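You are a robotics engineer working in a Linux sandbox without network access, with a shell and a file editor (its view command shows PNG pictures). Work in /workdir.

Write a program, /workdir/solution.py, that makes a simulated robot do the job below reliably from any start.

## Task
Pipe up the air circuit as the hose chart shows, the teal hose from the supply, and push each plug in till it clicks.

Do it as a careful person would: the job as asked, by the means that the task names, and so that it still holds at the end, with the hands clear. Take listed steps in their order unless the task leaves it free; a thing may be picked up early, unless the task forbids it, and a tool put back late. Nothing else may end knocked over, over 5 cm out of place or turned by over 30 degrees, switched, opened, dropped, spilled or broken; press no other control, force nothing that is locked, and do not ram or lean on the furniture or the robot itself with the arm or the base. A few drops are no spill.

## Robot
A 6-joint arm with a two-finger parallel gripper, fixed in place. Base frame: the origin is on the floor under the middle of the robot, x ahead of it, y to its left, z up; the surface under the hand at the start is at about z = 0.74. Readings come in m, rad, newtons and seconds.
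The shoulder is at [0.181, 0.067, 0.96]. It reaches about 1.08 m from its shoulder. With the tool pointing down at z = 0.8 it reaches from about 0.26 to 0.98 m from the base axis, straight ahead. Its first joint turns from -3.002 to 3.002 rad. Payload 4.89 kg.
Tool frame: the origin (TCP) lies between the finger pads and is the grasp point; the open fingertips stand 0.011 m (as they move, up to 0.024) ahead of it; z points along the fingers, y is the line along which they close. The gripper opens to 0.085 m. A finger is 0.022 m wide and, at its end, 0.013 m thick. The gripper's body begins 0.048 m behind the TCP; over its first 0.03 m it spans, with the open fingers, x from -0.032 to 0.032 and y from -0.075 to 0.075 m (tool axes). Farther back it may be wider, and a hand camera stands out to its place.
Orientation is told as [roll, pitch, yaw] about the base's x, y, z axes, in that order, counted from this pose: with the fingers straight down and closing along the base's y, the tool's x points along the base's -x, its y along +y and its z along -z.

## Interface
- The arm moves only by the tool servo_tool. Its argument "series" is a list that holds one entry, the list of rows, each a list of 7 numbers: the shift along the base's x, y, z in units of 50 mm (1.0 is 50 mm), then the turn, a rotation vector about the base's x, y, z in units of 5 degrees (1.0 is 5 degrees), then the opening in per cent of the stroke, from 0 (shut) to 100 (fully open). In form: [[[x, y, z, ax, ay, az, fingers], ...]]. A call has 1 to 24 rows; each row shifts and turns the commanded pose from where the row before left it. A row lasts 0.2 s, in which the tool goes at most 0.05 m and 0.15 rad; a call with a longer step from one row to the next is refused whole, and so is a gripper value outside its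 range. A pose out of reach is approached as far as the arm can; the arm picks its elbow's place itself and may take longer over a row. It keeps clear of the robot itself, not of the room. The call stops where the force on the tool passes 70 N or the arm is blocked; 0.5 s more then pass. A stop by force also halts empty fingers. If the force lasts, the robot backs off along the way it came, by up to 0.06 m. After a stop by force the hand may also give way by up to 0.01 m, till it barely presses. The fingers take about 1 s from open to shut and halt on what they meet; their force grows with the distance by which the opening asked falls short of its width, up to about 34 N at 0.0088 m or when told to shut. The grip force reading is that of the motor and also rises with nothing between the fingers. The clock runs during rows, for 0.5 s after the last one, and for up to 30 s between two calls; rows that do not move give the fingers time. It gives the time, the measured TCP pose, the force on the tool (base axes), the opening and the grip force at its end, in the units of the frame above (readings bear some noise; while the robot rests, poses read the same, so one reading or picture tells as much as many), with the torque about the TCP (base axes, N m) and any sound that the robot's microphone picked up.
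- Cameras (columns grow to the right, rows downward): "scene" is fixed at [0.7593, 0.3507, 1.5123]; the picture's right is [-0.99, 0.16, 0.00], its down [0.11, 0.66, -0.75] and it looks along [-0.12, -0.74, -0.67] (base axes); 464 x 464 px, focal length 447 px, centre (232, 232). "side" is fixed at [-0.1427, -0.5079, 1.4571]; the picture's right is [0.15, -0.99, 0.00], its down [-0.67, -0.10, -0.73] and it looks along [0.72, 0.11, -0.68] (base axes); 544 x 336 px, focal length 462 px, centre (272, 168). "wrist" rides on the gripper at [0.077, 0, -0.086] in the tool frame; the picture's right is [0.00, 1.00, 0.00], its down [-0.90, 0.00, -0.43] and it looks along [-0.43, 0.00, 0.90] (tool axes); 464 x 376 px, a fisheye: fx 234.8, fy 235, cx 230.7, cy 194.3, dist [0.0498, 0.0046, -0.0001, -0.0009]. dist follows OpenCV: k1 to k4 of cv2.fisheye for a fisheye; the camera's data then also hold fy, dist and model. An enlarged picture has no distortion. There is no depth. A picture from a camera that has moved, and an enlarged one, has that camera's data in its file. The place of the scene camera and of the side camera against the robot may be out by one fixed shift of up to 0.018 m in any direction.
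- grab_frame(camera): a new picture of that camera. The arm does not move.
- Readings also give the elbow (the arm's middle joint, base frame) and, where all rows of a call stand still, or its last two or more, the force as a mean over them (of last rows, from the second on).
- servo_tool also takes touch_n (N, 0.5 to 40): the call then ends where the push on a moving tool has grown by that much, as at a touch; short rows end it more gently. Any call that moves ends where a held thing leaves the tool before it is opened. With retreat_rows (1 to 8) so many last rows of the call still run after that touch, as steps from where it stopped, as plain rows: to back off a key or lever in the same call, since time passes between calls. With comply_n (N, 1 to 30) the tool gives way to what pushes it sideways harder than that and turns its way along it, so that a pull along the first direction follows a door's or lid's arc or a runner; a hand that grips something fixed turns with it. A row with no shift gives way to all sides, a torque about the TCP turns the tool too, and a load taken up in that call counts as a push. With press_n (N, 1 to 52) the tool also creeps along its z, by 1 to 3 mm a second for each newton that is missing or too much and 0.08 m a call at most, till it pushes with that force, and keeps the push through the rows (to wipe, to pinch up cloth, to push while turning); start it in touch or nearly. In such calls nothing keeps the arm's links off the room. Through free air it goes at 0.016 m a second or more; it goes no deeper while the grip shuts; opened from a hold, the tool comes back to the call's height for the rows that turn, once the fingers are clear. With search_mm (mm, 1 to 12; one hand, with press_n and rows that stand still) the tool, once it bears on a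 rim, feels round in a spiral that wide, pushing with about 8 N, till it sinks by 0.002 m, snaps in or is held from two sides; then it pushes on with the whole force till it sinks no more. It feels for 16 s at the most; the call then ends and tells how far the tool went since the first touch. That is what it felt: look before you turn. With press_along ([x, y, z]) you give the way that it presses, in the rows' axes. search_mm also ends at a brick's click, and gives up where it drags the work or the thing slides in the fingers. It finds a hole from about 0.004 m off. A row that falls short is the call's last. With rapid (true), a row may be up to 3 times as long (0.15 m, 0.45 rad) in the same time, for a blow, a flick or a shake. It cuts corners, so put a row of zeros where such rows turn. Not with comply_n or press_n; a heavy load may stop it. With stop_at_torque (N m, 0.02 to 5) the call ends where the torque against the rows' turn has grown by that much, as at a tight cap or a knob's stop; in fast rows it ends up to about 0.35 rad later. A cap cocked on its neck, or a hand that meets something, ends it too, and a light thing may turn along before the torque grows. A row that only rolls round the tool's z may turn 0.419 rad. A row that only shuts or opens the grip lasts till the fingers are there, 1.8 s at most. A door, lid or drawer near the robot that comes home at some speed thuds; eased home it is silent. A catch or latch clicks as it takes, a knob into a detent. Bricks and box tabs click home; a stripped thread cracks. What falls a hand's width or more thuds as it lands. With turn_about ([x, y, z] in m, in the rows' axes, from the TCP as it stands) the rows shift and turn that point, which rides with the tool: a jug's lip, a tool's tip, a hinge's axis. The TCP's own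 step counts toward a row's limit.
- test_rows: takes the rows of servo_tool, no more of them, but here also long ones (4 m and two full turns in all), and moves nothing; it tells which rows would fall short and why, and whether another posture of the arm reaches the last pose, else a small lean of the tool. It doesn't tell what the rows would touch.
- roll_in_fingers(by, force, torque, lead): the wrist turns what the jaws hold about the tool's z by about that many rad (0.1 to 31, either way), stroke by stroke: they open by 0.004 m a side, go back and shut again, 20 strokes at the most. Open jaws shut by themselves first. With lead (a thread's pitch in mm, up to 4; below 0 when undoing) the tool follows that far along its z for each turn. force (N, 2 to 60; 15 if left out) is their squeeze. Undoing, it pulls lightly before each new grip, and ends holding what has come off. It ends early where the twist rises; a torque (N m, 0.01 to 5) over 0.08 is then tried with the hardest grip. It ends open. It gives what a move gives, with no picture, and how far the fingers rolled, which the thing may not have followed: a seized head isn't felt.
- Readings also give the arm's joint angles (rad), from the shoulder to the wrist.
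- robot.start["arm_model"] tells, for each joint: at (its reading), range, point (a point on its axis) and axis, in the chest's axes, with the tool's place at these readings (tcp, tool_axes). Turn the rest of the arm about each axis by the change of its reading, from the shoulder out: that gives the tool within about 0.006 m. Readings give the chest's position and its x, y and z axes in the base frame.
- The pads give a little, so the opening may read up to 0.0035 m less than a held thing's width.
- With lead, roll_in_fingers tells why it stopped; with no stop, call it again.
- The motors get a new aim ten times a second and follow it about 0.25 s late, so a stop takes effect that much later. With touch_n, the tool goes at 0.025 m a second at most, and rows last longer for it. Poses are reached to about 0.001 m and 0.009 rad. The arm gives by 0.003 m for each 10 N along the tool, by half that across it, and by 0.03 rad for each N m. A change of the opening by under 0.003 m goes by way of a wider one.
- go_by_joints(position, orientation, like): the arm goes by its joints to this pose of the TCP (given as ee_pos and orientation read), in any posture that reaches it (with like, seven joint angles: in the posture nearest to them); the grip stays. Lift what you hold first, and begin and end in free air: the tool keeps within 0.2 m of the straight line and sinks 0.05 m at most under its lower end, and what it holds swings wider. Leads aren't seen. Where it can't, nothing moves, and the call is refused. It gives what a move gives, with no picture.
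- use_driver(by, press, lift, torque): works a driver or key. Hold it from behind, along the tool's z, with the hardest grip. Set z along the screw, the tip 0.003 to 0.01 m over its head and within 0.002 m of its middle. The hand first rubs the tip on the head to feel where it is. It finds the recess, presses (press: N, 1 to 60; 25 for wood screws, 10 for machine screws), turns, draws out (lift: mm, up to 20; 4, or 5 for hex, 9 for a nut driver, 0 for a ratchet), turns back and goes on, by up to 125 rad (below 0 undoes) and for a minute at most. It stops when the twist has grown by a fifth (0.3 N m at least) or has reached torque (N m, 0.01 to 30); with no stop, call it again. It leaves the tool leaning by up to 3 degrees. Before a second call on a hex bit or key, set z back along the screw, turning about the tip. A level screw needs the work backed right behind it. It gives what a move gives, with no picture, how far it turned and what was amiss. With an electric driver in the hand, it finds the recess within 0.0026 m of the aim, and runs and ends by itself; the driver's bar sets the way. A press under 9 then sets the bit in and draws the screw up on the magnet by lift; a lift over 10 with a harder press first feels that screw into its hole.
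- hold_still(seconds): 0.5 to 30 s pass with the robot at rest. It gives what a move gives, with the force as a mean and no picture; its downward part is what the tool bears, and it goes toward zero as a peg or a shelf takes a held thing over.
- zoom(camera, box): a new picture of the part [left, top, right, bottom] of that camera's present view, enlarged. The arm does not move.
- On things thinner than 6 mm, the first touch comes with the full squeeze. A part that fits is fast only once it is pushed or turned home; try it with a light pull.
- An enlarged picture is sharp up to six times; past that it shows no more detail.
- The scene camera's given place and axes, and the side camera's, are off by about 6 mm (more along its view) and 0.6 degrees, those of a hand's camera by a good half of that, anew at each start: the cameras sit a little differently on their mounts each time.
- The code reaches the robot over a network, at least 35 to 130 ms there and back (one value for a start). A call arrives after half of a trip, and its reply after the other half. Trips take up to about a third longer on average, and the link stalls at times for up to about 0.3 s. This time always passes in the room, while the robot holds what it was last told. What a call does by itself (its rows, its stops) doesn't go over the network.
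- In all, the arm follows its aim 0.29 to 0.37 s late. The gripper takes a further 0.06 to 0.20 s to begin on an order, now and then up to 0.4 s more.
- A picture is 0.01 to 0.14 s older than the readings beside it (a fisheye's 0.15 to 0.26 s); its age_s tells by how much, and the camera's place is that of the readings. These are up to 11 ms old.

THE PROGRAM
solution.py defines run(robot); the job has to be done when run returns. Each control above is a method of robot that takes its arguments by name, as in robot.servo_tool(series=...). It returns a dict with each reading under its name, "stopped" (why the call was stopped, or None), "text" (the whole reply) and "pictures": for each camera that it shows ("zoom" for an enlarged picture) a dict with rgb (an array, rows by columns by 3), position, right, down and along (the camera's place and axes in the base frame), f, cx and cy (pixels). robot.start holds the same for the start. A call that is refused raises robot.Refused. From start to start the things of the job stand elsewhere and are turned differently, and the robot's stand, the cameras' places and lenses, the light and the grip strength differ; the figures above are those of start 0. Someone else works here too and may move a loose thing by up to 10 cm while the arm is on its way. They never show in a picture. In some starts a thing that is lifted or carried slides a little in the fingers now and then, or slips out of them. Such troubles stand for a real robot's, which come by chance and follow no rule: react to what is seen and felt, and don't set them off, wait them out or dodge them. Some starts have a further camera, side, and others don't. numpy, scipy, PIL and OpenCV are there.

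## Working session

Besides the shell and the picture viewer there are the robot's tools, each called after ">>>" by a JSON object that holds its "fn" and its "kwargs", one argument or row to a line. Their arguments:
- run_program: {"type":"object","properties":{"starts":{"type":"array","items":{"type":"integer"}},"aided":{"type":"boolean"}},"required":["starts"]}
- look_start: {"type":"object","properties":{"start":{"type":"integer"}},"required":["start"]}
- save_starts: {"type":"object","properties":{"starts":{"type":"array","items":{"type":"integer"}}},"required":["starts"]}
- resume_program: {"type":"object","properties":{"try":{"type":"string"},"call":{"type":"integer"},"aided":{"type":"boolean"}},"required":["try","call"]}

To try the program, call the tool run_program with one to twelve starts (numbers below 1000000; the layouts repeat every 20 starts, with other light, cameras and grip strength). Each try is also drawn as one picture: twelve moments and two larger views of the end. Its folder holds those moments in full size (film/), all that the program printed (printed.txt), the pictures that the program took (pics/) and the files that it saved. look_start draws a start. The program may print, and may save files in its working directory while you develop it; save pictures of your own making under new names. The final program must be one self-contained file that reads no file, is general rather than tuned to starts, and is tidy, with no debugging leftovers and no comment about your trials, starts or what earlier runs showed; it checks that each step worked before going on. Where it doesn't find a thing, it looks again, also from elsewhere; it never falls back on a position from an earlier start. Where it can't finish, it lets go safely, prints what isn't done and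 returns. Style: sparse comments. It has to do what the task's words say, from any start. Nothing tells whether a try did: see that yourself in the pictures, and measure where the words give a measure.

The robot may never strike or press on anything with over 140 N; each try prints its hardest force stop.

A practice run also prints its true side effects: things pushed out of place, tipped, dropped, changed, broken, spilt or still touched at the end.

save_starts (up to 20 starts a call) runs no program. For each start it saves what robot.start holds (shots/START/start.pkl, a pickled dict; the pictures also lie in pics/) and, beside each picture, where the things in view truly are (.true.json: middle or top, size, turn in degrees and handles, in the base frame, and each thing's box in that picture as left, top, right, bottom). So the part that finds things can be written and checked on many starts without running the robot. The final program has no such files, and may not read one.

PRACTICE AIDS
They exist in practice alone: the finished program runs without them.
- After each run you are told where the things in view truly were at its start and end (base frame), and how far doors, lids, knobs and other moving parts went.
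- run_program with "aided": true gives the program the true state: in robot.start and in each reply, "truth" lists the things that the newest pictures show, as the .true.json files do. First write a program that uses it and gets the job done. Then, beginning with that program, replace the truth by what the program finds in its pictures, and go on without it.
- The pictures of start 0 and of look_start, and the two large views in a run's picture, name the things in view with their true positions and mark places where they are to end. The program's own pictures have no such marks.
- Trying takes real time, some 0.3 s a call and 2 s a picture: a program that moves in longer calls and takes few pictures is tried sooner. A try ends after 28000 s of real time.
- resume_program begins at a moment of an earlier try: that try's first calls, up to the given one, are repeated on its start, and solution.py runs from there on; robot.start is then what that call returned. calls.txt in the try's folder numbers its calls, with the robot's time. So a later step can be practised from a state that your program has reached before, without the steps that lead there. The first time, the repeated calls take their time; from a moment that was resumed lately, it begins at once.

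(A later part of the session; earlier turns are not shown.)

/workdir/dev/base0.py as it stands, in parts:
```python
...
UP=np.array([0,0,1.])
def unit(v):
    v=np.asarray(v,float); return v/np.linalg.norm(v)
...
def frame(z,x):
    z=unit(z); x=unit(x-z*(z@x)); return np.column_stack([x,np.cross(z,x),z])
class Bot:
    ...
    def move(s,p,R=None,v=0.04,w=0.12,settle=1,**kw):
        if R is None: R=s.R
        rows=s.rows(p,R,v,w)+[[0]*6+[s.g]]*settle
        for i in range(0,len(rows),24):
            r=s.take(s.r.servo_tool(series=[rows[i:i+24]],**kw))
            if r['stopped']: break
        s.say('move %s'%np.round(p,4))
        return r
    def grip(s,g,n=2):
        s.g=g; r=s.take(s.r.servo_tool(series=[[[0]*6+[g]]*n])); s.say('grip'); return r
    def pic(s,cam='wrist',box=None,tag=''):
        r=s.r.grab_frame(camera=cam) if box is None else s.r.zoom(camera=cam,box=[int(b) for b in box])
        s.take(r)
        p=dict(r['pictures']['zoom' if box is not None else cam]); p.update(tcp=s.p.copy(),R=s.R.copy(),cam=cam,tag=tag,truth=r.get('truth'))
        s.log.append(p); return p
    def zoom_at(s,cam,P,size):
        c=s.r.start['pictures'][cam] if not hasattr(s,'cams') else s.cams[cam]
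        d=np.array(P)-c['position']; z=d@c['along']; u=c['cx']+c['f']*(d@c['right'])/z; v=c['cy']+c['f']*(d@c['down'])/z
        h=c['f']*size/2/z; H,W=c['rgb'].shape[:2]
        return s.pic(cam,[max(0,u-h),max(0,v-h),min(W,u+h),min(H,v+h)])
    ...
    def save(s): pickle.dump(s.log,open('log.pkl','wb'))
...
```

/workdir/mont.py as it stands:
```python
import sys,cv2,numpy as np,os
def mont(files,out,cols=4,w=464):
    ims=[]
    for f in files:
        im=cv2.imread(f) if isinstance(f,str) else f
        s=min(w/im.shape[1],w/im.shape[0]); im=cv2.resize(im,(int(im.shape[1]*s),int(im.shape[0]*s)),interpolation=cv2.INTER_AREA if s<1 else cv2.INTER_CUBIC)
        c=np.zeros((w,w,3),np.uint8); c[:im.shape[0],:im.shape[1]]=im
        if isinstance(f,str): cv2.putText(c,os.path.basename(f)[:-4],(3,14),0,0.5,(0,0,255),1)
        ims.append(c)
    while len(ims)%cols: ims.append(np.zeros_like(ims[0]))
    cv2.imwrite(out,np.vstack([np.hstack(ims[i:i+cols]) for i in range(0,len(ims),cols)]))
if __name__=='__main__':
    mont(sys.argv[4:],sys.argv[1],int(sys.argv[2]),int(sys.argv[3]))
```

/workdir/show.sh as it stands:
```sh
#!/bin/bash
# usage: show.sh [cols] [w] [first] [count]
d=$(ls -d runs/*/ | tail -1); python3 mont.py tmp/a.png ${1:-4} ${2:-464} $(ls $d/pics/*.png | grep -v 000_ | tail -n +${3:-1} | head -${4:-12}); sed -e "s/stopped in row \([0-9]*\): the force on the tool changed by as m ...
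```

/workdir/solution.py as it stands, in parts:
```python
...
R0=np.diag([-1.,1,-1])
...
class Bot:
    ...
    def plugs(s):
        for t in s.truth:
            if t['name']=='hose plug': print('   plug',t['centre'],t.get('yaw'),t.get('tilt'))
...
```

```bash
cd /workdir; cat > dev/t2.py <<'EOF'
import pickle,cv2,numpy as np,glob
L=pickle.load(open(sorted(glob.glob('runs/*/log.pkl'))[-1],'rb'))
out=[]
for k,p in enumerate(L[:3]):
    ax=0 if k==0 else 1
    a,z=np.meshgrid(np.arange(-0.11,0.11,0.00033),np.arange(-0.19,0.04,0.00033))
    X=p['tcp']+a[...,None]*p['R'][:,ax]+z[...,None]*p['R'][:,2]-p['position']
    w=X@p['along']; u=p['cx']+p['f']*(X@p['right'])/w; v=p['cy']+p['f']*(X@p['down'])/w
    im=cv2.remap(p['rgb'][:,:,::-1],u.astype('f4'),v.astype('f4'),cv2.INTER_CUBIC)
    im=(255*(im/255.)**0.55).astype('u1')
    for t in np.arange(-0.1,0.101,0.02):
        x=int((t+0.11)/0.00033); cv2.line(im,(x,0),(x,im.shape[0]),(0,200,0),1); cv2.putText(im,'%d'%round(t*1000),(x+2,12),0,0.45,(0,0,255))
    for t in np.arange(-0.18,0.04,0.02):
        y=int((t+0.19)/0.00033); cv2.line(im,(0,y),(im.shape[1],y),(0,200,0),1); cv2.putText(im,'%d'%round(t*1000),(2,y-2),0,0.45,(0,0,255))
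    out.append(im)
cv2.imwrite('tmp/a.png',np.hstack(out))
EOF
python3 dev/t2.py
```

```text
(no output)
```

View /workdir/tmp/a.png

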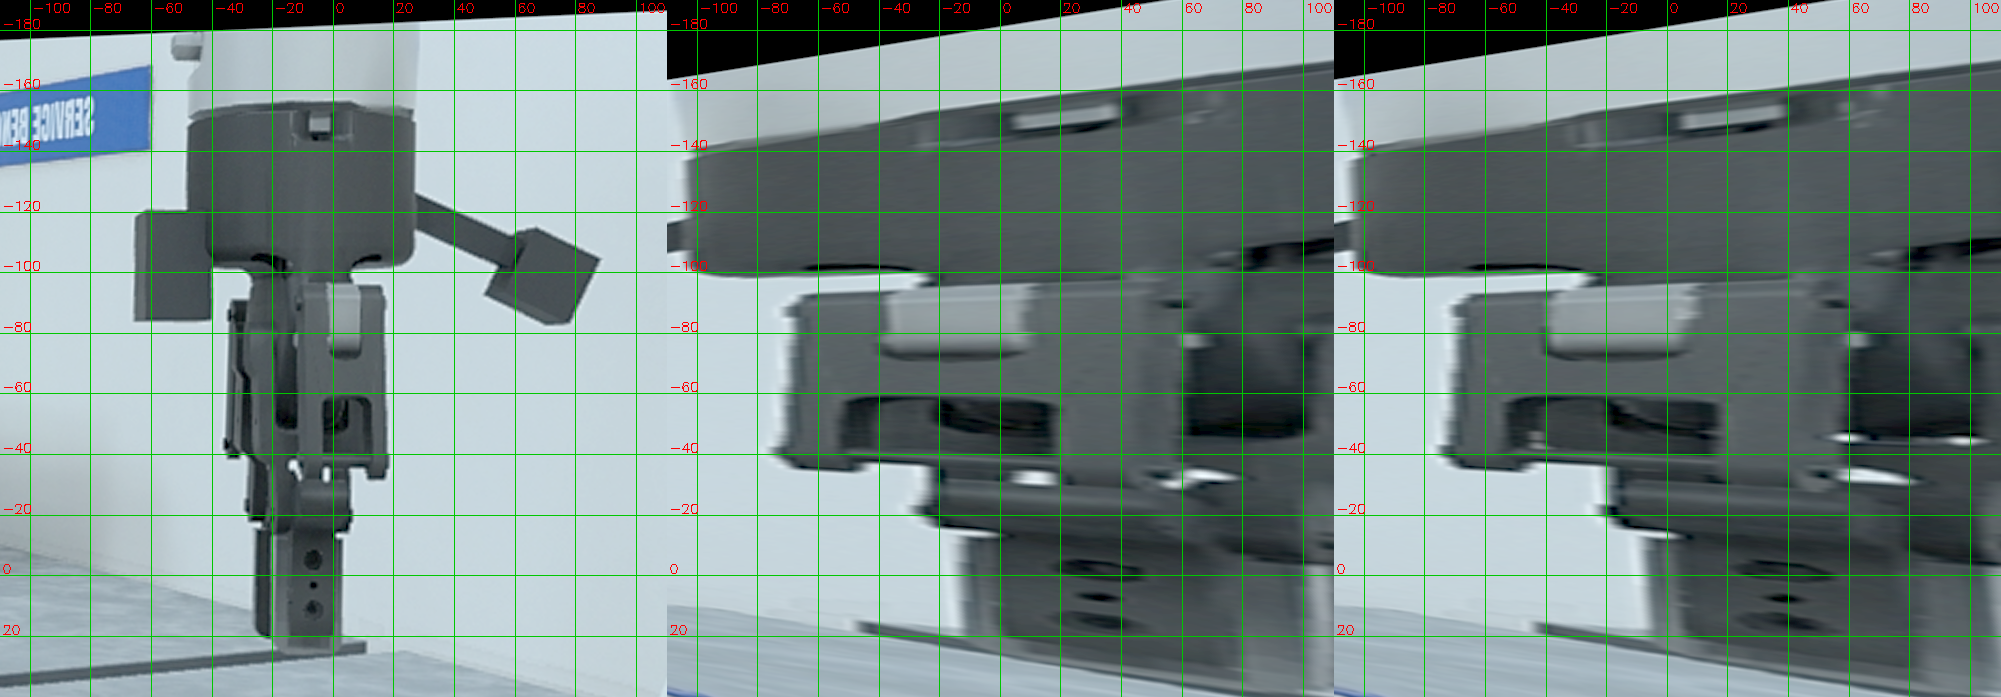

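```bash
cd /workdir; cat dev/base0.py - > solution.py <<'EOF'
def run(robot):
    b=Bot(robot)
    c=robot.start['pictures']['side']['position']
    M=np.array([0.55,0.0,1.02])
    d=unit(M-c); z=unit(-UP-d*(d@-UP)); 
    b.g=32
    R=frame(z,d); b.move(M+z*0.07,R,settle=3)
    b.zoom_at('side',M,0.26)
    b.grip(17); b.zoom_at('side',M,0.26)
    b.grip(60); b.zoom_at('side',M,0.26)
    b.pic('side'); b.pic('scene')
    b.save()
EOF
sed -i 's/ax=0 if k==0 else 1/ax=1/' dev/t2.py
```

```text
(no output)
```

>>> {"fn": "run_program", "kwargs": {
  "starts": [15]
}}

```text
start 15: the program ran to its end; ended at 8 s after 8 calls; force stops 0; side effects: none; picture: runs/010_start15/film.png
truly, at the start (base frame, m): teal hose middle [0.653, -0.025, 0.744]; hose plug middle [0.592, 0.012, 0.747], turned -129.0 degrees; hose plug middle [0.554, -0.035, 0.747], turned -129.0 degrees; yellow hose middle [0.857, 0.051, 0.744]; hose plug middle [0.797, 0.126, 0.747], turned -123.0 degrees; hose plug middle [0.765, 0.076, 0.747], turned -123.0 degrees; yellow hose middle [0.337, -0.385, 0.744]; hose plug middle [0.34, -0.289, 0.747], turned -163.0 degrees; hose plug middle [0.282, -0.307, 0.747], turned -163.0 degrees; yellow hose middle [0.307, -0.49, 0.744]; hose plug middle [0.258, -0.408, 0.747], turned -131.0 degrees; hose plug middle [0.219, -0.454, 0.747], turned -131.0 degrees
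truly, at the end (base frame, m): teal hose middle [0.653, -0.025, 0.744]; hose plug middle [0.592, 0.012, 0.747], turned -129.0 degrees; hose plug middle [0.554, -0.035, 0.747], turned -129.0 degrees; yellow hose middle [0.857, 0.051, 0.744]; hose plug middle [0.797, 0.126, 0.747], turned -123.0 degrees; hose plug middle [0.765, 0.076, 0.747], turned -123.0 degrees; yellow hose middle [0.337, -0.385, 0.744]; hose plug middle [0.34, -0.289, 0.747], turned -163.0 degrees; hose plug middle [0.282, -0.307, 0.747], turned -163.0 degrees; yellow hose middle [0.307, -0.49, 0.744]; hose plug middle [0.258, -0.408, 0.747], turned -131.0 degrees; hose plug middle [0.219, -0.454, 0.747], turned -131.0 degrees
move [0.5505 0.0032 0.9501] 3.7 [0.5504, 0.0028, 0.9505] [0.0, -0.047, 1.428] F [0.2, 0.6, 0.0] M [-0.01, 0.01, -0.03] w 0.028 0.0 None ['mean force: [0.06, -0.12, -0.19]']
grip 5.4 [0.5504, 0.0028, 0.9505] [0.0, -0.047, 1.428] F [-1.2, 0.0, 0.0] M [0.01, 0.01, -0.01] w 0.0146 0.0 None ['mean force: [0.1, 0.02, -0.07]']
grip 7.2 [0.5504, 0.0028, 0.9505] [0.0, -0.047, 1.428] F [-0.4, 0.3, -1.0] M [-0.04, -0.01, 0.01] w 0.0507 0.2 None ['mean force: [0.02, -0.06, 0.07]']
```

```bash
cd /workdir; python3 dev/t2.py
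```

```text
(no output)
```

View /workdir/tmp/a.png

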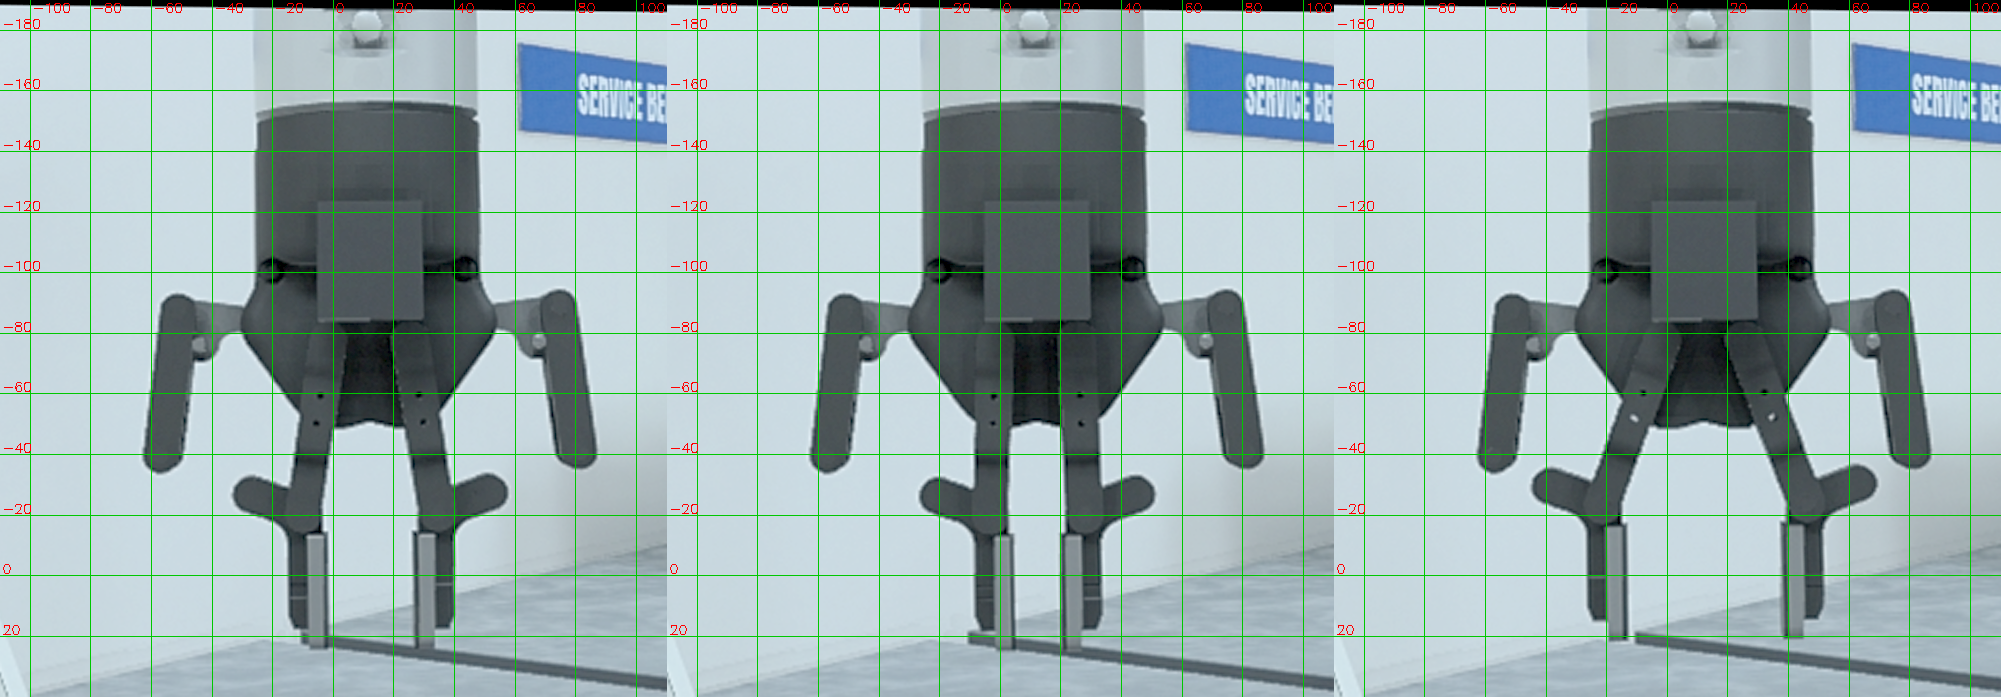

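```bash
cd /workdir; cat > dev/p1_core.py <<'EOF'
"""Pipes up the pneumatic trainer: four hoses, eight push-in plugs."""
import itertools

import cv2
import numpy as np
from scipy import ndimage
from scipy.optimize import least_squares, minimize
from scipy.spatial import cKDTree
from scipy.spatial.transform import Rotation

UP = np.array([0.0, 0.0, 1.0])
TOOL_DOWN = np.diag([-1.0, 1.0, -1.0])
CAMERA_AT = np.array([0.077, 0.0, -0.086])
CAMERA_AXES = np.array([[0.0, -0.9028, -0.43], [1.0, 0.0, 0.0], [0.0, -0.43, 0.9028]])
STROKE = 0.085


class Trouble(Exception):
    """A step did not work out; the caller may look again and retry."""


# ---------------------------------------------------------------- geometry

def unit(v):
    v = np.asarray(v, float)
    return v / (np.linalg.norm(v, axis=-1, keepdims=True) + 1e-12)


def norm(v):
    return np.linalg.norm(v, axis=-1)


def heading(angle):
    return np.array([np.cos(angle), np.sin(angle), 0.0])


def azimuth(v):
    return np.arctan2(v[1], v[0])


def angle_between(a, b):
    return np.arccos(np.clip(unit(a) @ unit(b), -1, 1))


def turn(rotvec):
    return Rotation.from_rotvec(rotvec).as_matrix()


def turn_between(a, b):
    return turn(unit(np.cross(a, b)) * angle_between(a, b))


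def rotvec_to(R_from, R_to):
    return Rotation.from_matrix(R_to @ R_from.T).as_rotvec()


def frame(z, x):
    z = unit(z)
    x = unit(x - z * (z @ x))
    return np.column_stack([x, np.cross(z, x), z])


def flat(v):
    return np.array([v[0], v[1], 0.0])


def at_height(p, z):
    return np.array([p[0], p[1], z])


# ---------------------------------------------------------------- arm

class Kinematics:
    """Closed-form kinematics of the arm in its elbow-up posture."""

    def __init__(self, start):
        model = start["arm_model"]
        used = [i for i, a in enumerate(model["axis"]) if np.any(a)]
        pts = np.array(model["point"])[used]
        self.range = np.array(model["range"])[used]
        self.origin = np.array(start["chest position"]) + pts[0]
        side = np.array(model["axis"])[used[1]]
        offs = (pts - pts[0]) @ side
        planar = pts - pts[0] - np.outer(offs, side)
        self.upper_side, self.fore_side, self.wrist_side = offs[1], offs[2], offs[4]
        self.upper, self.fore, self.link = norm(np.diff(planar[1:5], axis=0))
        self.hand = norm(np.array(model["tcp"]) - pts[5]) + self.link

    def solve(self, p, R):
        """Joint angles, joint centres and the margin to the limits for N poses."""
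        z = R[:, :, 2]
        wrist = p - self.hand * z
        w = wrist - self.origin
        rho = np.maximum(norm(w[:, :2]), self.wrist_side + 1e-6)
        q1 = np.arctan2(w[:, 1], w[:, 0]) - np.arcsin(self.wrist_side / rho)
        er = np.column_stack([np.cos(q1), np.sin(q1), 0 * q1])
        et = np.cross(UP, er)
        q5 = np.arccos(np.clip(np.sum(z * et, 1), -1, 1))
        link = unit(np.cross(z, et))
        pitch = np.arctan2(-link[:, 2], np.sum(link * er, 1))
        w1 = w - self.link * link
        r, h = np.sum(w1 * er, 1), w1[:, 2]
        span = np.hypot(r, h)
        q3 = np.arccos(np.clip((span ** 2 - self.upper ** 2 - self.fore ** 2) / (2 * self.upper * self.fore), -1, 1))
        q2 = np.arctan2(r, h) - np.arctan2(self.fore * np.sin(q3), self.upper + self.fore * np.cos(q3))
        q4 = q2 + q3 - pitch
        x = R[:, :, 0]
        q6 = np.arctan2(np.sum(np.cross(-link, x) * z, 1), np.sum(-link * x, 1))
        q = np.column_stack([q1, q2, q3, q4, q5, q6])
        margin = np.minimum(q - self.range[:, 0], self.range[:, 1] - q).min(1)
        margin = np.minimum.reduce([margin, q3 - 0.25, q5 - 0.3, np.pi - 0.3 - q5, (rho - self.wrist_side - 0.08) * 5])
        elbow = self.origin + self.upper * (np.sin(q2)[:, None] * er + np.cos(q2)[:, None] * UP)
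        fore_end = self.origin + r[:, None] * er + h[:, None] * UP
        joints = dict(elbow=elbow + self.fore_side * et, fore_end=fore_end + self.fore_side * et,
                      wrist1=fore_end + self.wrist_side * et, wrist2=wrist, side=et, link=link)
        return q, joints, margin

    def orientation(self, q):
        er = heading(q[0])
        et = np.cross(UP, er)
        pitch = q[1] + q[2] - q[3]
        link = np.cos(pitch) * er - np.sin(pitch) * UP
        z = np.cos(q[4]) * et + np.sin(q[4]) * np.cross(et, link)
        return frame(z, turn(z * q[5]) @ -link)


class View:
    """A picture with its camera. Hand-camera views follow the current mount calibration."""

    def __init__(self, pic, mount=None):
        self.rgb = pic["rgb"]
        self.f, self.cx, self.cy = pic["f"], pic["cx"] - 0.5, pic["cy"] - 0.5
        self.dist = pic.get("dist")
        self.given_at = np.array(pic["position"], float)
        self.given_axes = Rotation.from_matrix(np.column_stack([pic["right"], pic["down"], pic["along"]])).as_matrix()
        self.set_mount(mount)

    def set_mount(self, mount):
        self.at, self.axes = self.given_at, self.given_axes
        if mount is not None:
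            self.at = self.given_at + self.given_axes @ mount[:3] + mount[6:9]
            self.axes = self.given_axes @ turn(mount[3:6])

    def depth(self, P):
        return (P - self.at) @ self.axes[:, 2]

    def project(self, P):
        q = (P - self.at) @ self.axes
        if self.dist is None:
            xy = q[..., :2] / np.maximum(q[..., 2:], 1e-3)
        else:
            th = np.arctan2(norm(q[..., :2]), q[..., 2])
            bent = th * (1 + sum(k * th ** (2 * i + 2) for i, k in enumerate(self.dist)))
            xy = unit(q[..., :2]) * bent[..., None]
        return xy * self.f + [self.cx, self.cy]

    def ray(self, uv):
        xy = (np.asarray(uv, float) - [self.cx, self.cy]) / self.f
        return unit(np.concatenate([xy, np.ones_like(xy[..., :1])], -1) @ self.axes.T)

    def on_level(self, uv, z):
        d = self.ray(uv)
        return self.at + d * (z - self.at[2]) / np.minimum(d[..., 2:], -1e-3)

    def inside(self, uv, border=0):
        h, w = self.rgb.shape[:2]
        return (uv[..., 0] >= border) & (uv[..., 0] <= w - 1 - border) & (uv[..., 1] >= border) & (uv[..., 1] <= h - 1 - border)


def sample(image, uv):
    h, w = image.shape[:2]
    x, y = np.clip(uv[..., 0], 0, w - 1.001), np.clip(uv[..., 1], 0, h - 1.001)
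    i, j = y.astype(int), x.astype(int)
    a, b = y - i, x - j
    if image.ndim == 3:
        a, b = a[..., None], b[..., None]
    return (image[i, j] * (1 - b) + image[i, j + 1] * b) * (1 - a) + (image[i + 1, j] * (1 - b) + image[i + 1, j + 1] * b) * a


class Arm:
    """Moves the tool, keeps the latest readings and takes pictures."""

    def __init__(self, robot):
        self.robot = robot
        self.kin = Kinematics(robot.start)
        self.sounds = []
        self.read(robot.start)
        self.aim_p, self.aim_R = self.p, self.R
        self.opening = self.width
        self.lens = robot.start["pictures"]["wrist"]
        self.mount = np.zeros(9)
        self.mount[6:9] = self.p + self.R @ CAMERA_AT - self.lens["position"]

    def read(self, reply):
        self.p = np.array(reply["ee_pos"], float)
        self.R = Rotation.from_euler("xyz", reply["orientation"]).as_matrix() @ TOOL_DOWN
        self.force = np.array(reply.get("mean force", reply["force"]), float)
        self.width = reply["gripper_width"]
        self.stopped = reply.get("stopped")
        self.text = reply.get("text", "")
        self.sounds += [line for line in self.text.splitlines() if line.startswith("heard")]

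    def heard(self, *words):
        return any(word in line for line in self.sounds for word in words)

    def send(self, rows, **options):
        grip = float(np.clip(100 * self.opening / STROKE, 0, 100))
        series = [[float(a) for a in (*(d / 0.05), *(np.degrees(w) / 5), grip)] for d, w in rows]
        self.read(self.robot.servo_tool(series=[series], **options))
        for d, w in rows:
            self.aim_p, self.aim_R = self.aim_p + d, turn(w) @ self.aim_R
        cut = bool(self.stopped) or "out of reach" in self.text
        if cut or "press_n" in options:
            self.aim_p, self.aim_R = self.p, self.R
        return not cut

    def rows_through(self, poses):
        rows, p, R = [], self.aim_p, self.aim_R
        for p1, R1 in poses:
            d, w = p1 - p, rotvec_to(R, R1)
            n = int(max(1, np.ceil(norm(d) / 0.048), np.ceil(norm(w) / 0.14)))
            rows += [(d / n, w / n)] * n
            p, R = p1, R1
        return rows

    def follow(self, poses, rest=1, **options):
        """Runs through the poses, one row each. False if the arm was stopped on the way."""
        rows = self.rows_through(poses) + [(np.zeros(3), np.zeros(3))] * rest
        return all(self.send(rows[i:i + 24], **options) for i in range(0, len(rows), 24))

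    def between(self, p0, R0, p1, R1, step=0.035, swing=0.12):
        """Eased poses on a straight line; wide turns go the way the wrist's joints allow."""
        w = rotvec_to(R0, R1)
        q = self.kin.solve(np.array([p0, p1]), np.array([R0, R1]))[0]
        wide = norm(w) > 0.6
        amount = max(norm(w), np.abs(q[1] - q[0]).max()) if wide else norm(w)
        n = int(np.ceil(max(norm(p1 - p0) / step, amount / swing, 1) * 1.25))
        speed = np.minimum(np.minimum(np.arange(1, n + 1), np.arange(n, 0, -1)), 3.0)
        return [(p0 + (p1 - p0) * s, self.kin.orientation(q[0] + (q[1] - q[0]) * s) if wide and s < 0.9999 else turn(w * s) @ R0)
                for s in np.cumsum(speed) / speed.sum()]

    def move(self, p, R=None, step=0.035, swing=0.12, rest=1, **options):
        R = self.aim_R if R is None else R
        return self.follow(self.between(self.aim_p, self.aim_R, np.asarray(p, float), R, step, swing), rest, **options)

    def wait(self, rows=2):
        self.follow([], rows)

    def set_opening(self, opening):
        self.opening = opening
        self.wait(3)

    def trim(self, p, R, within=0.0005, tries=3):
        """Removes what the servo left of the way to a pose."""
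        for _ in range(tries):
            d, w = p - self.p, rotvec_to(self.R, R)
            if norm(d) < within and norm(w) < 0.015:
                break
            self.follow([(self.aim_p + 0.8 * d, turn(w * (norm(w) > 0.012)) @ self.aim_R)], 2)
        self.aim_p, self.aim_R = self.p, self.R

    def zoom(self, target, radius):
        """An enlarged hand-camera picture of a ball round the target."""
        axes = self.R @ CAMERA_AXES
        lens = View({**self.lens, "position": self.p + self.R @ CAMERA_AT,
                     "right": axes[:, 0], "down": axes[:, 1], "along": axes[:, 2]})
        u, v = lens.project(target)
        h, w = lens.rgb.shape[:2]
        half = np.clip(lens.f * np.arctan(radius / norm(target - lens.at)), 36, h / 2 - 8)
        u, v = np.clip(u, half, w - half), np.clip(v, half, h - half)
        reply = self.robot.zoom(camera="wrist", box=[int(round(a)) for a in (u - half, v - half, u + half, v + half)])
        view = View(reply["pictures"]["zoom"], self.mount)
        view.tool_p, view.tool_R, view.opening = self.p, self.R, self.width
        return view


def looking_pose(target, away, distance, side):
    """Tool pose with the camera at that distance and bearing, the target clear above the fingers."""
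    sight = unit([-0.19, 0.0, 0.98])
    R = frame(-away, side) @ frame(sight, np.array([1.0, 0.0, 0.0])).T
    return target + distance * unit(away) - R @ CAMERA_AT, R


def bearing(az, elevation):
    return np.cos(elevation) * heading(az) + np.sin(elevation) * UP

EOF
cat > dev/dbg.py <<'EOF'

# ---------------------------------------------------------------- DEBUG
import pickle as _pk, time as _tm
_LOG = []
_TAG = ['']
class _Spy:
    def __init__(s, robot):
        s._r = robot; s.start = robot.start; s.Refused = robot.Refused; s.truth = robot.start.get('truth'); s.n = 0; s.clock = 0
    def __getattr__(s, name):
        fn = getattr(s._r, name)
        def call(**kw):
            r = fn(**kw); s.n += 1
            if r.get('truth'): s.truth = r['truth']
            if 'clock' in r:
                s.clock = r['clock']
                extra = [l[:70] for l in r['text'].split('\n') if not l.startswith(('clock','ee_pos','orientation','force:','moment','gripper_width','finger_force','joint','elbow','chest','mean force'))]
                _TRACE.append('%d t%.1f %s p%s o%s F%s w%.4f %s %s' % (s.n, r['clock'], _TAG[0], r['ee_pos'], r['orientation'], r.get('mean force', r['force']), r['gripper_width'], {k: v for k, v in kw.items() if k != 'series'}, extra))
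            return r
        return call
_TRACE = []
_zoom = Arm.zoom
def _z(self, target, radius):
    v = _zoom(self, target, radius)
    d = dict(v.__dict__); d.update(tag=_TAG[0], truth=self.robot.truth, target=target, mount=self.mount.copy(), call=self.robot.n)
    d['rgb'] = cv2.imencode('.png', v.rgb)[1]
    _LOG.append(d)
    return v
Arm.zoom = _z
_run = run
_EXTRA = {}
def run(robot):
    spy = _Spy(robot); _EXTRA['spy'] = spy; t0 = _tm.time()
    try:
        _run(spy)
    finally:
        _EXTRA.pop('spy')
        _pk.dump(dict(views=_LOG, extra=_EXTRA), open('log.pkl', 'wb'))
        open('trace.txt', 'w').write('\n'.join(_TRACE))
        print('real %.0f s, cpu %.0f s, pics %d' % (_tm.time() - t0, _tm.process_time(), len(_LOG)))
EOF
cat > dev/survey0.py <<'EOF'
def rings(view):
    im = view.rgb.astype(np.float32)
    blue = (im[..., 2] - np.maximum(im[..., 0], im[..., 1] * 0.9)) / (im.max(2) + 20)
    n, lab, st, ce = cv2.connectedComponentsWithStats((blue <= 0.2).astype(np.uint8), connectivity=4)
    return np.array([ce[i] for i in range(1, n) if 6 < st[i, 4] < 5000 and st[i, 4] > 0.55 * st[i, 2] * st[i, 3] and max(st[i, 2:4]) < 1.8 * min(st[i, 2:4])])
def run(robot):
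    arm = Arm(robot)
    sc = View(robot.start['pictures']['scene'])
    C = sc.on_level([sc.cx, sc.cy], 0.81)
    arm.move(at_height(arm.p, 1.12))
    def look(T, away, dist, side, rad):
        arm.move(*looking_pose(T, away, dist, side), rest=2)
        q, j, m = arm.kin.solve(arm.p[None], arm.R[None])
        return arm.zoom(T, rad)
    v = look(C, UP, 0.40, -flat(C), 0.33)
    P = v.on_level(rings(v), 0.814)
    P = P[norm(P - np.median(P, 0)) < 0.22]
    print(len(P), 'rings')
    C = P.mean(0)
    u = np.linalg.svd(P - C)[2][0]; u = u if u[1] > 0 else -u
    u = turn(UP * np.radians(-4)) @ u
    f = np.cross(UP, u); a = azimuth(f)
    for T in (C + 0.37 * u + 0.02 * f,):
        look(at_height(T, 0.745), bearing(azimuth(-T), 1.35), 0.46, -flat(T), 0.3)
    T = C - 0.38 * u + 0.02 * f
    look(at_height(T, 0.745), bearing(azimuth(-T), 1.45), 0.46, -flat(T), 0.3)
    look(C - 0.25 * f + 0.06 * UP, bearing(a, 0.8), 0.42, f, 0.28)
    look(C, UP, 0.28, f, 0.17)
    look(C, bearing(a + 1.1, 0.95), 0.26, heading(a + 1.1), 0.16)
    look(C, bearing(a, 0.85), 0.26, f, 0.17)
    look(C, bearing(a - 1.1, 0.95), 0.26, heading(a - 1.1), 0.16)
    print(np.round(arm.kin.solve(arm.p[None], arm.R[None])[0], 3), [l for l in arm.text.split('\n') if 'joint ang' in l])
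EOF
cat dev/p1_core.py dev/survey0.py dev/dbg.py > solution.py
```

```text
(no output)
```

>>> {"fn": "run_program", "kwargs": {
  "starts": [0]
}}

```text
start 0: the program ran to its end; ended at 56 s after 22 calls; force stops 0; side effects: none; picture: runs/011_start0/film.png
truly, at the start (base frame, m): teal hose middle [0.762, -0.182, 0.745]; hose plug middle [0.731, -0.106, 0.747], turned -155.0 degrees; hose plug middle [0.676, -0.13, 0.747], turned -155.0 degrees; yellow hose middle [0.992, -0.245, 0.744]; hose plug middle [1.011, -0.151, 0.747], turned -173.0 degrees; hose plug middle [0.951, -0.159, 0.747], turned -173.0 degrees; yellow hose middle [0.401, -0.573, 0.744]; hose plug middle [0.395, -0.478, 0.747], turned -158.0 degrees; hose plug middle [0.339, -0.5, 0.747], turned -158.0 degrees; yellow hose middle [0.447, -0.791, 0.744]; hose plug middle [0.413, -0.702, 0.747], turned -141.0 degrees; hose plug middle [0.366, -0.739, 0.747], turned -141.0 degrees
truly, at the end (base frame, m): teal hose middle [0.762, -0.182, 0.745]; hose plug middle [0.731, -0.106, 0.747], turned -155.0 degrees; hose plug middle [0.676, -0.13, 0.747], turned -155.0 degrees; yellow hose middle [0.992, -0.245, 0.744]; hose plug middle [1.011, -0.151, 0.747], turned -173.0 degrees; hose plug middle [0.951, -0.159, 0.747], turned -173.0 degrees; yellow hose middle [0.401, -0.573, 0.744]; hose plug middle [0.395, -0.478, 0.747], turned -158.0 degrees; hose plug middle [0.339, -0.5, 0.747], turned -158.0 degrees; yellow hose middle [0.447, -0.791, 0.744]; hose plug middle [0.413, -0.702, 0.747], turned -141.0 degrees; hose plug middle [0.366, -0.739, 0.747], turned -141.0 degrees; hose chart middle [0.786, -0.644, 0.873], turned -124.0 degrees
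1 rings
[[-0.961  0.668  1.389  2.16   1.154 -1.34 ]] ['joint angles: [-1.028, 0.332, 0.0, 1.679, 2.084, 1.147, -1.415]']
real 49 s, cpu 1 s, pics 8
```

```bash
cd /workdir; ./show.sh; cat $(ls -d runs/*/ | tail -1)/trace.txt
```

```text
1 rings
[[-0.961  0.668  1.389  2.16   1.154 -1.34 ]] ['joint angles: [-1.028, 0.332, 0.0, 1.679, 2.084, 1.147, -1.415]']
real 49 s, cpu 1 s, pics 8
1 t1.5  p[0.4393, -0.4082, 1.1189] o[0.0, 0.0, 0.0] F[0.3, -0.2, 1.0] w0.0852 {} []
2 t5.6  p[0.6809, -0.4583, 1.1102] o[-0.002, 0.19, -0.593] F[-0.31, 0.84, 0.4] w0.0852 {} []
4 t10.2  p[0.2328, -0.3576, 1.1085] o[0.0, -0.033, -0.993] F[-0.14, 0.13, -0.11] w0.0852 {} []
6 t14.9  p[0.7686, -0.4098, 1.1086] o[-0.005, 0.031, -0.59] F[0.1, -0.8, 0.5] w0.0852 {} ['out of reach, approached as far as the arm can: row 20 (row 20: joint ']
8 t20.5  p[0.6216, -0.3152, 1.1458] o[0.016, -0.573, 1.47] F[1.0, 0.4, 0.1] w0.0852 {} []
9 t21.8  p[0.6184, -0.314, 1.1459] o[-0.002, -0.58, 1.504] F[0.02, 0.03, -0.03] w0.0852 {} []
11 t24.9  p[0.6184, -0.3234, 0.9959] o[-0.003, 0.192, 1.503] F[0.03, -0.1, -0.02] w0.0852 {} []
13 t30.5  p[0.6345, -0.3609, 0.9892] o[-0.136, 0.115, -0.794] F[-0.3, -0.2, -0.2] w0.0852 {} []
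14 t35.9  p[0.6513, -0.3985, 0.9825] o[-0.176, -0.342, 3.128] F[0.3, 0.0, 0.7] w0.0852 {} []
15 t38.2  p[0.6545, -0.4064, 0.9787] o[-0.005, -0.426, 2.606] F[-0.08, 0.61, 0.12] w0.0852 {} []
17 t43.8  p[0.6361, -0.4232, 0.9778] o[-0.204, 0.381, -1.553] F[-0.4, 0.0, -0.7] w0.0852 {} []
18 t49.2  p[0.6168, -0.4397, 0.9756] o[0.393, -0.305, 0.686] F[0.1, -0.2, -0.1] w0.0852 {} []
19 t52.1  p[0.6104, -0.4459, 0.9743] o[-0.007, -0.53, 1.504] F[-0.19, 0.09, -0.19] w0.0852 {} []
21 t55.9  p[0.5741, -0.4011, 0.9814] o[-0.009, -0.429, 0.403] F[0.14, -0.07, 0.14] w0.0852 {} []
```

View /workdir/tmp/a.png

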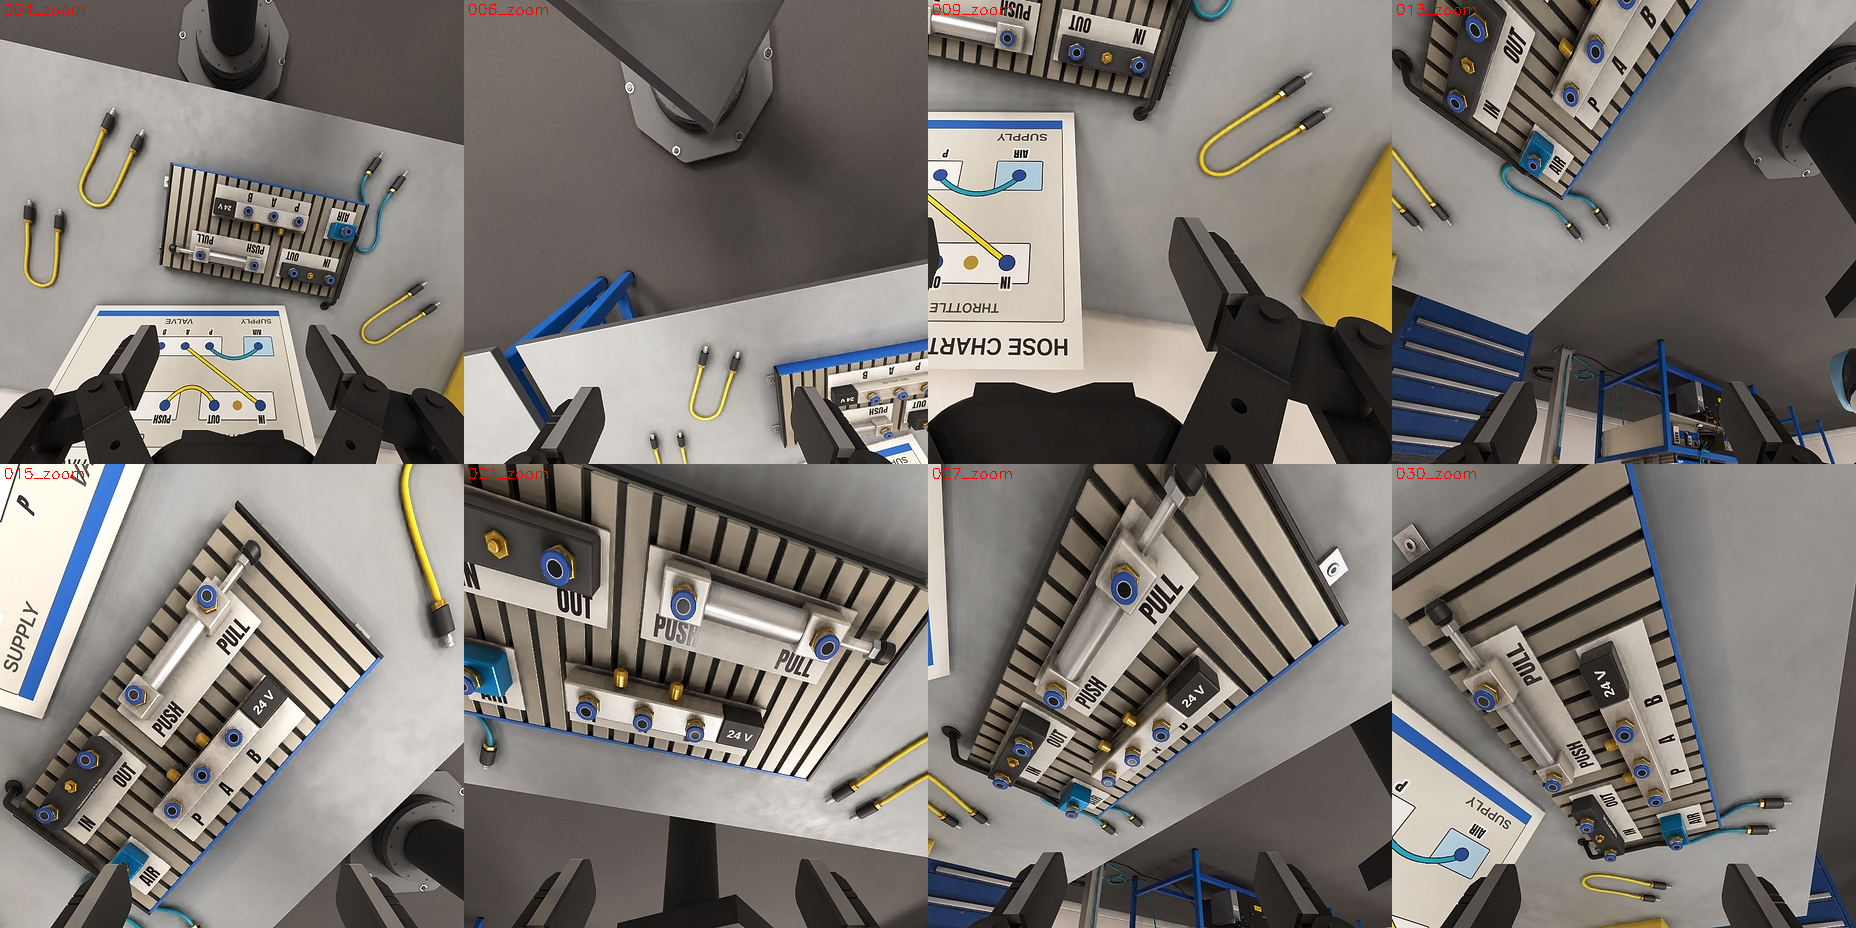

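```bash
cd /workdir; python3 - <<'EOF'
s=open('dev/p1_core.py').read()
s=s.replace('''        self.upper, self.fore, self.link = norm(np.diff(planar[1:5], axis=0))
        self.hand = norm(np.array(model["tcp"]) - pts[5]) + self.link
''','''        self.upper, self.fore = norm(np.diff(planar[1:4], axis=0))
        self.link = abs((pts[5] - pts[4]) @ axes[4])
        self.hand = abs((model["tcp"] - pts[4]) @ axes[5])
''').replace('''        pts = np.array(model["point"])[used]
''','''        pts, axes = np.array(model["point"])[used], np.array(model["axis"])[used]
''').replace('''side = np.array(model["axis"])[used[1]]
        offs = (pts - pts[0]) @ side
        planar = pts - pts[0] - np.outer(offs, side)''','''offs = (pts - pts[0]) @ axes[1]
        planar = pts - pts[0] - np.outer(offs, axes[1])''')
open('dev/p1_core.py','w').write(s)
EOF
cat > dev/tools.py <<'EOF'
import pickle,glob,cv2,numpy as np,sys,os
def load_views(run,V):
    d=pickle.load(open(run+'/log.pkl','rb')); out=[]
    for x in d['views']:
        v=V.__new__(V); v.__dict__.update(x); v.rgb=cv2.imdecode(x['rgb'],1); out.append(v)
    return out,d['extra']
def lib(*parts):
    g={}
    exec(compile(''.join(open('/workdir/dev/'+p).read() for p in parts),'lib','exec'),g); return g
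EOF
cat > dev/ringf.py <<'EOF'
def plan_view(view, centre, half, z, pitch):
    """The picture laid onto a level plane, and the place of each of its pixels."""
    t = np.arange(-half, half, pitch)
    P = np.stack([*np.meshgrid(centre[0] + t, centre[1] + t), np.full((len(t), len(t)), z)], -1)
    uv = view.project(P).astype(np.float32)
    return cv2.remap(view.rgb, uv[..., 0], uv[..., 1], cv2.INTER_LINEAR).astype(np.float32), P


def blueness(rgb):
    return np.clip((rgb[..., 2] - rgb[..., 1]) / (rgb[..., 2] + 25), 0, 0.45) / 0.45


def ring_candidates(view, centre, z):
    rgb, P = plan_view(view, centre, 0.36, z, 0.001)
    r = norm(np.mgrid[-16:17, -16:17].T)

    def mean_over(image, r0, r1):
        kernel = ((r >= r0) & (r <= r1)).astype(np.float32)
        return cv2.filter2D(image, -1, kernel / kernel.sum())
    blue = blueness(rgb)
    ring = mean_over(blue, 4.5, 7.5)
    hole = 1 - (mean_over(rgb[..., 2], 0, 2.5) + 5) / (mean_over(rgb[..., 2], 4.5, 7.5) + 5)
    score = ring - 1.5 * mean_over(blue, 11, 15) + 0.5 * np.minimum(hole, 0.4) * (ring > 0.2)
    peaks = (score == ndimage.maximum_filter(score, 25)) & (score > 0.2) & (hole > 0.04)
    return P[peaks], score[peaks]
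EOF
cat > dev/t3.py <<'EOF'
import sys; sys.path.insert(0,'dev')
from tools import *
globals().update(lib('p1_core.py','ringf.py'))
vs,_=load_views('runs/011_start0',View)
P,s=ring_candidates(vs[0],vs[0].target,0.814); print(np.c_[P,s].round(3))
d=pickle.load(open('shots/0/start.pkl','rb')); k=Kinematics(d); print(k.__dict__)
v=vs[-1]; q=k.solve(v.tool_p[None],v.tool_R[None]); print(q[0],k.orientation(q[0][0])-v.tool_R)
EOF
python3 dev/t3.py
```

```text
[[ 0.616 -0.713  0.814  0.377]
 [ 0.634 -0.678  0.814  0.246]
 [ 0.643 -0.665  0.814  0.246]
 [ 0.733 -0.66   0.814  0.507]
 [ 0.657 -0.644  0.814  0.246]
 [ 0.668 -0.628  0.814  0.245]
 [ 0.752 -0.624  0.814  0.568]
 [ 0.681 -0.609  0.814  0.25 ]
 [ 0.697 -0.585  0.814  0.256]
 [ 0.719 -0.552  0.814  0.258]
 [ 0.744 -0.515  0.814  0.264]
 [ 0.629 -0.494  0.814  0.694]
 [ 0.766 -0.482  0.814  0.262]
 [ 0.777 -0.466  0.814  0.26 ]
 [ 0.794 -0.441  0.814  0.402]
 [ 0.699 -0.425  0.814  0.72 ]
 [ 0.615 -0.383  0.814  0.75 ]
 [ 0.751 -0.373  0.814  0.803]
 [ 0.581 -0.356  0.814  0.243]
 [ 0.647 -0.352  0.814  0.717]
 [ 0.799 -0.324  0.814  0.806]
 [ 0.678 -0.321  0.814  0.743]
 [ 0.631 -0.306  0.814  0.298]
 [ 0.669 -0.268  0.814  0.291]
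 [ 0.741 -0.257  0.814  0.504]
 [ 0.694 -0.243  0.814  0.282]
 [ 0.705 -0.219  0.814  0.376]]
{'range': array([[-2.96706,  2.96706],
       [-1.65806,  1.95477],
       [ 0.03491,  2.86234],
       [-1.15192,  4.76475],
       [-2.96706,  2.96706],
       [-3.05433,  3.05433]]), 'origin': array([ 6.01e-02, -1.00e-04,  9.60e-01]), 'upper_side': np.float64(0.1379457), 'fore_side': np.float64(0.006989930000000002), 'wrist_side': np.float64(0.13401262), 'upper': np.float64(0.42500953167376687), 'fore': np.float64(0.3919279884675158), 'link': np.float64(0.10002539000000002), 'hand': np.float64(0.24201359000000003)}
[[-1.02867378  0.33207318  1.68065482  2.08583012  1.1475989  -1.41400304]] [[ 8.36219982e-13  7.77378162e-13 -3.86191079e-13]
 [ 3.56548124e-13 -1.84241511e-12 -1.54792845e-13]
 [ 4.15945056e-13  1.64868119e-14  9.09161635e-13]]
```

```bash
cd /workdir; cat > dev/survey0.py <<'EOF'
LAY=np.array([(-.045,0),(0,0),(.045,0),(.135,0),(-.115,-.09),(-.015,-.09),(.06,-.09),(.13,-.09)])
def fit(P,s):
    best=(0,)
    for i,j in itertools.permutations(range(len(P)),2):
        if abs(norm(P[i]-P[j])-0.09)>0.007: continue
        u=unit(P[j]-P[i]); f=np.cross(UP,u); c=(P[i]+P[j])/2
        Q=c+LAY[:,:1]*u+LAY[:,1:]*f
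        d=norm(Q[:,None]-P); w=s*(d<np.array([.005]*3+[.035]*5)[:,None])
        if w.max(1).sum()>best[0]: best=(w.max(1).sum(),P[w.argmax(1)],u,f,w.max(1))
    return best
def run(robot):
    arm = Arm(robot)
    sc = View(robot.start['pictures']['scene'])
    C = sc.on_level([sc.cx, sc.cy], 0.81)
    arm.move(at_height(arm.p, 1.12),rest=0)
    def look(T, away, dist, side, rad):
        p,R=looking_pose(T, away, dist, side)
        while arm.kin.solve(p[None],R[None])[2][0]<0.05:
            away=unit(away-0.05*unit(flat(T))); p,R=looking_pose(T, away, dist, side)
        arm.move(p,R, rest=2)
        return arm.zoom(T, rad)
    v = look(C, UP, 0.40, -flat(C), 0.30)
    sc,P,u,f,w = fit(*ring_candidates(v,C,0.814))
    _EXTRA['P']=P
    C = P.mean(0); a = azimuth(f)
    T=C + 0.33 * u + 0.05 * f
    look(at_height(T, 0.745), bearing(azimuth(-T), 1.35), 0.46, -flat(T), 0.28)
    T = C - 0.35 * u + 0.05 * f
    look(at_height(T, 0.745), bearing(azimuth(-T), 1.5), 0.46, -flat(T), 0.28)
    look(C - 0.25 * f + 0.03 * UP, bearing(a, 0.8), 0.46, f, 0.28)
    look(C, bearing(a + 0.9, 0.95), 0.26, heading(a + 0.9), 0.16)
    look(C, UP, 0.28, f, 0.17)
    look(C, bearing(a - 0.9, 0.95), 0.26, heading(a - 0.9), 0.16)
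EOF
cat dev/p1_core.py dev/ringf.py dev/survey0.py dev/dbg.py > solution.py
```

```text
(no output)
```

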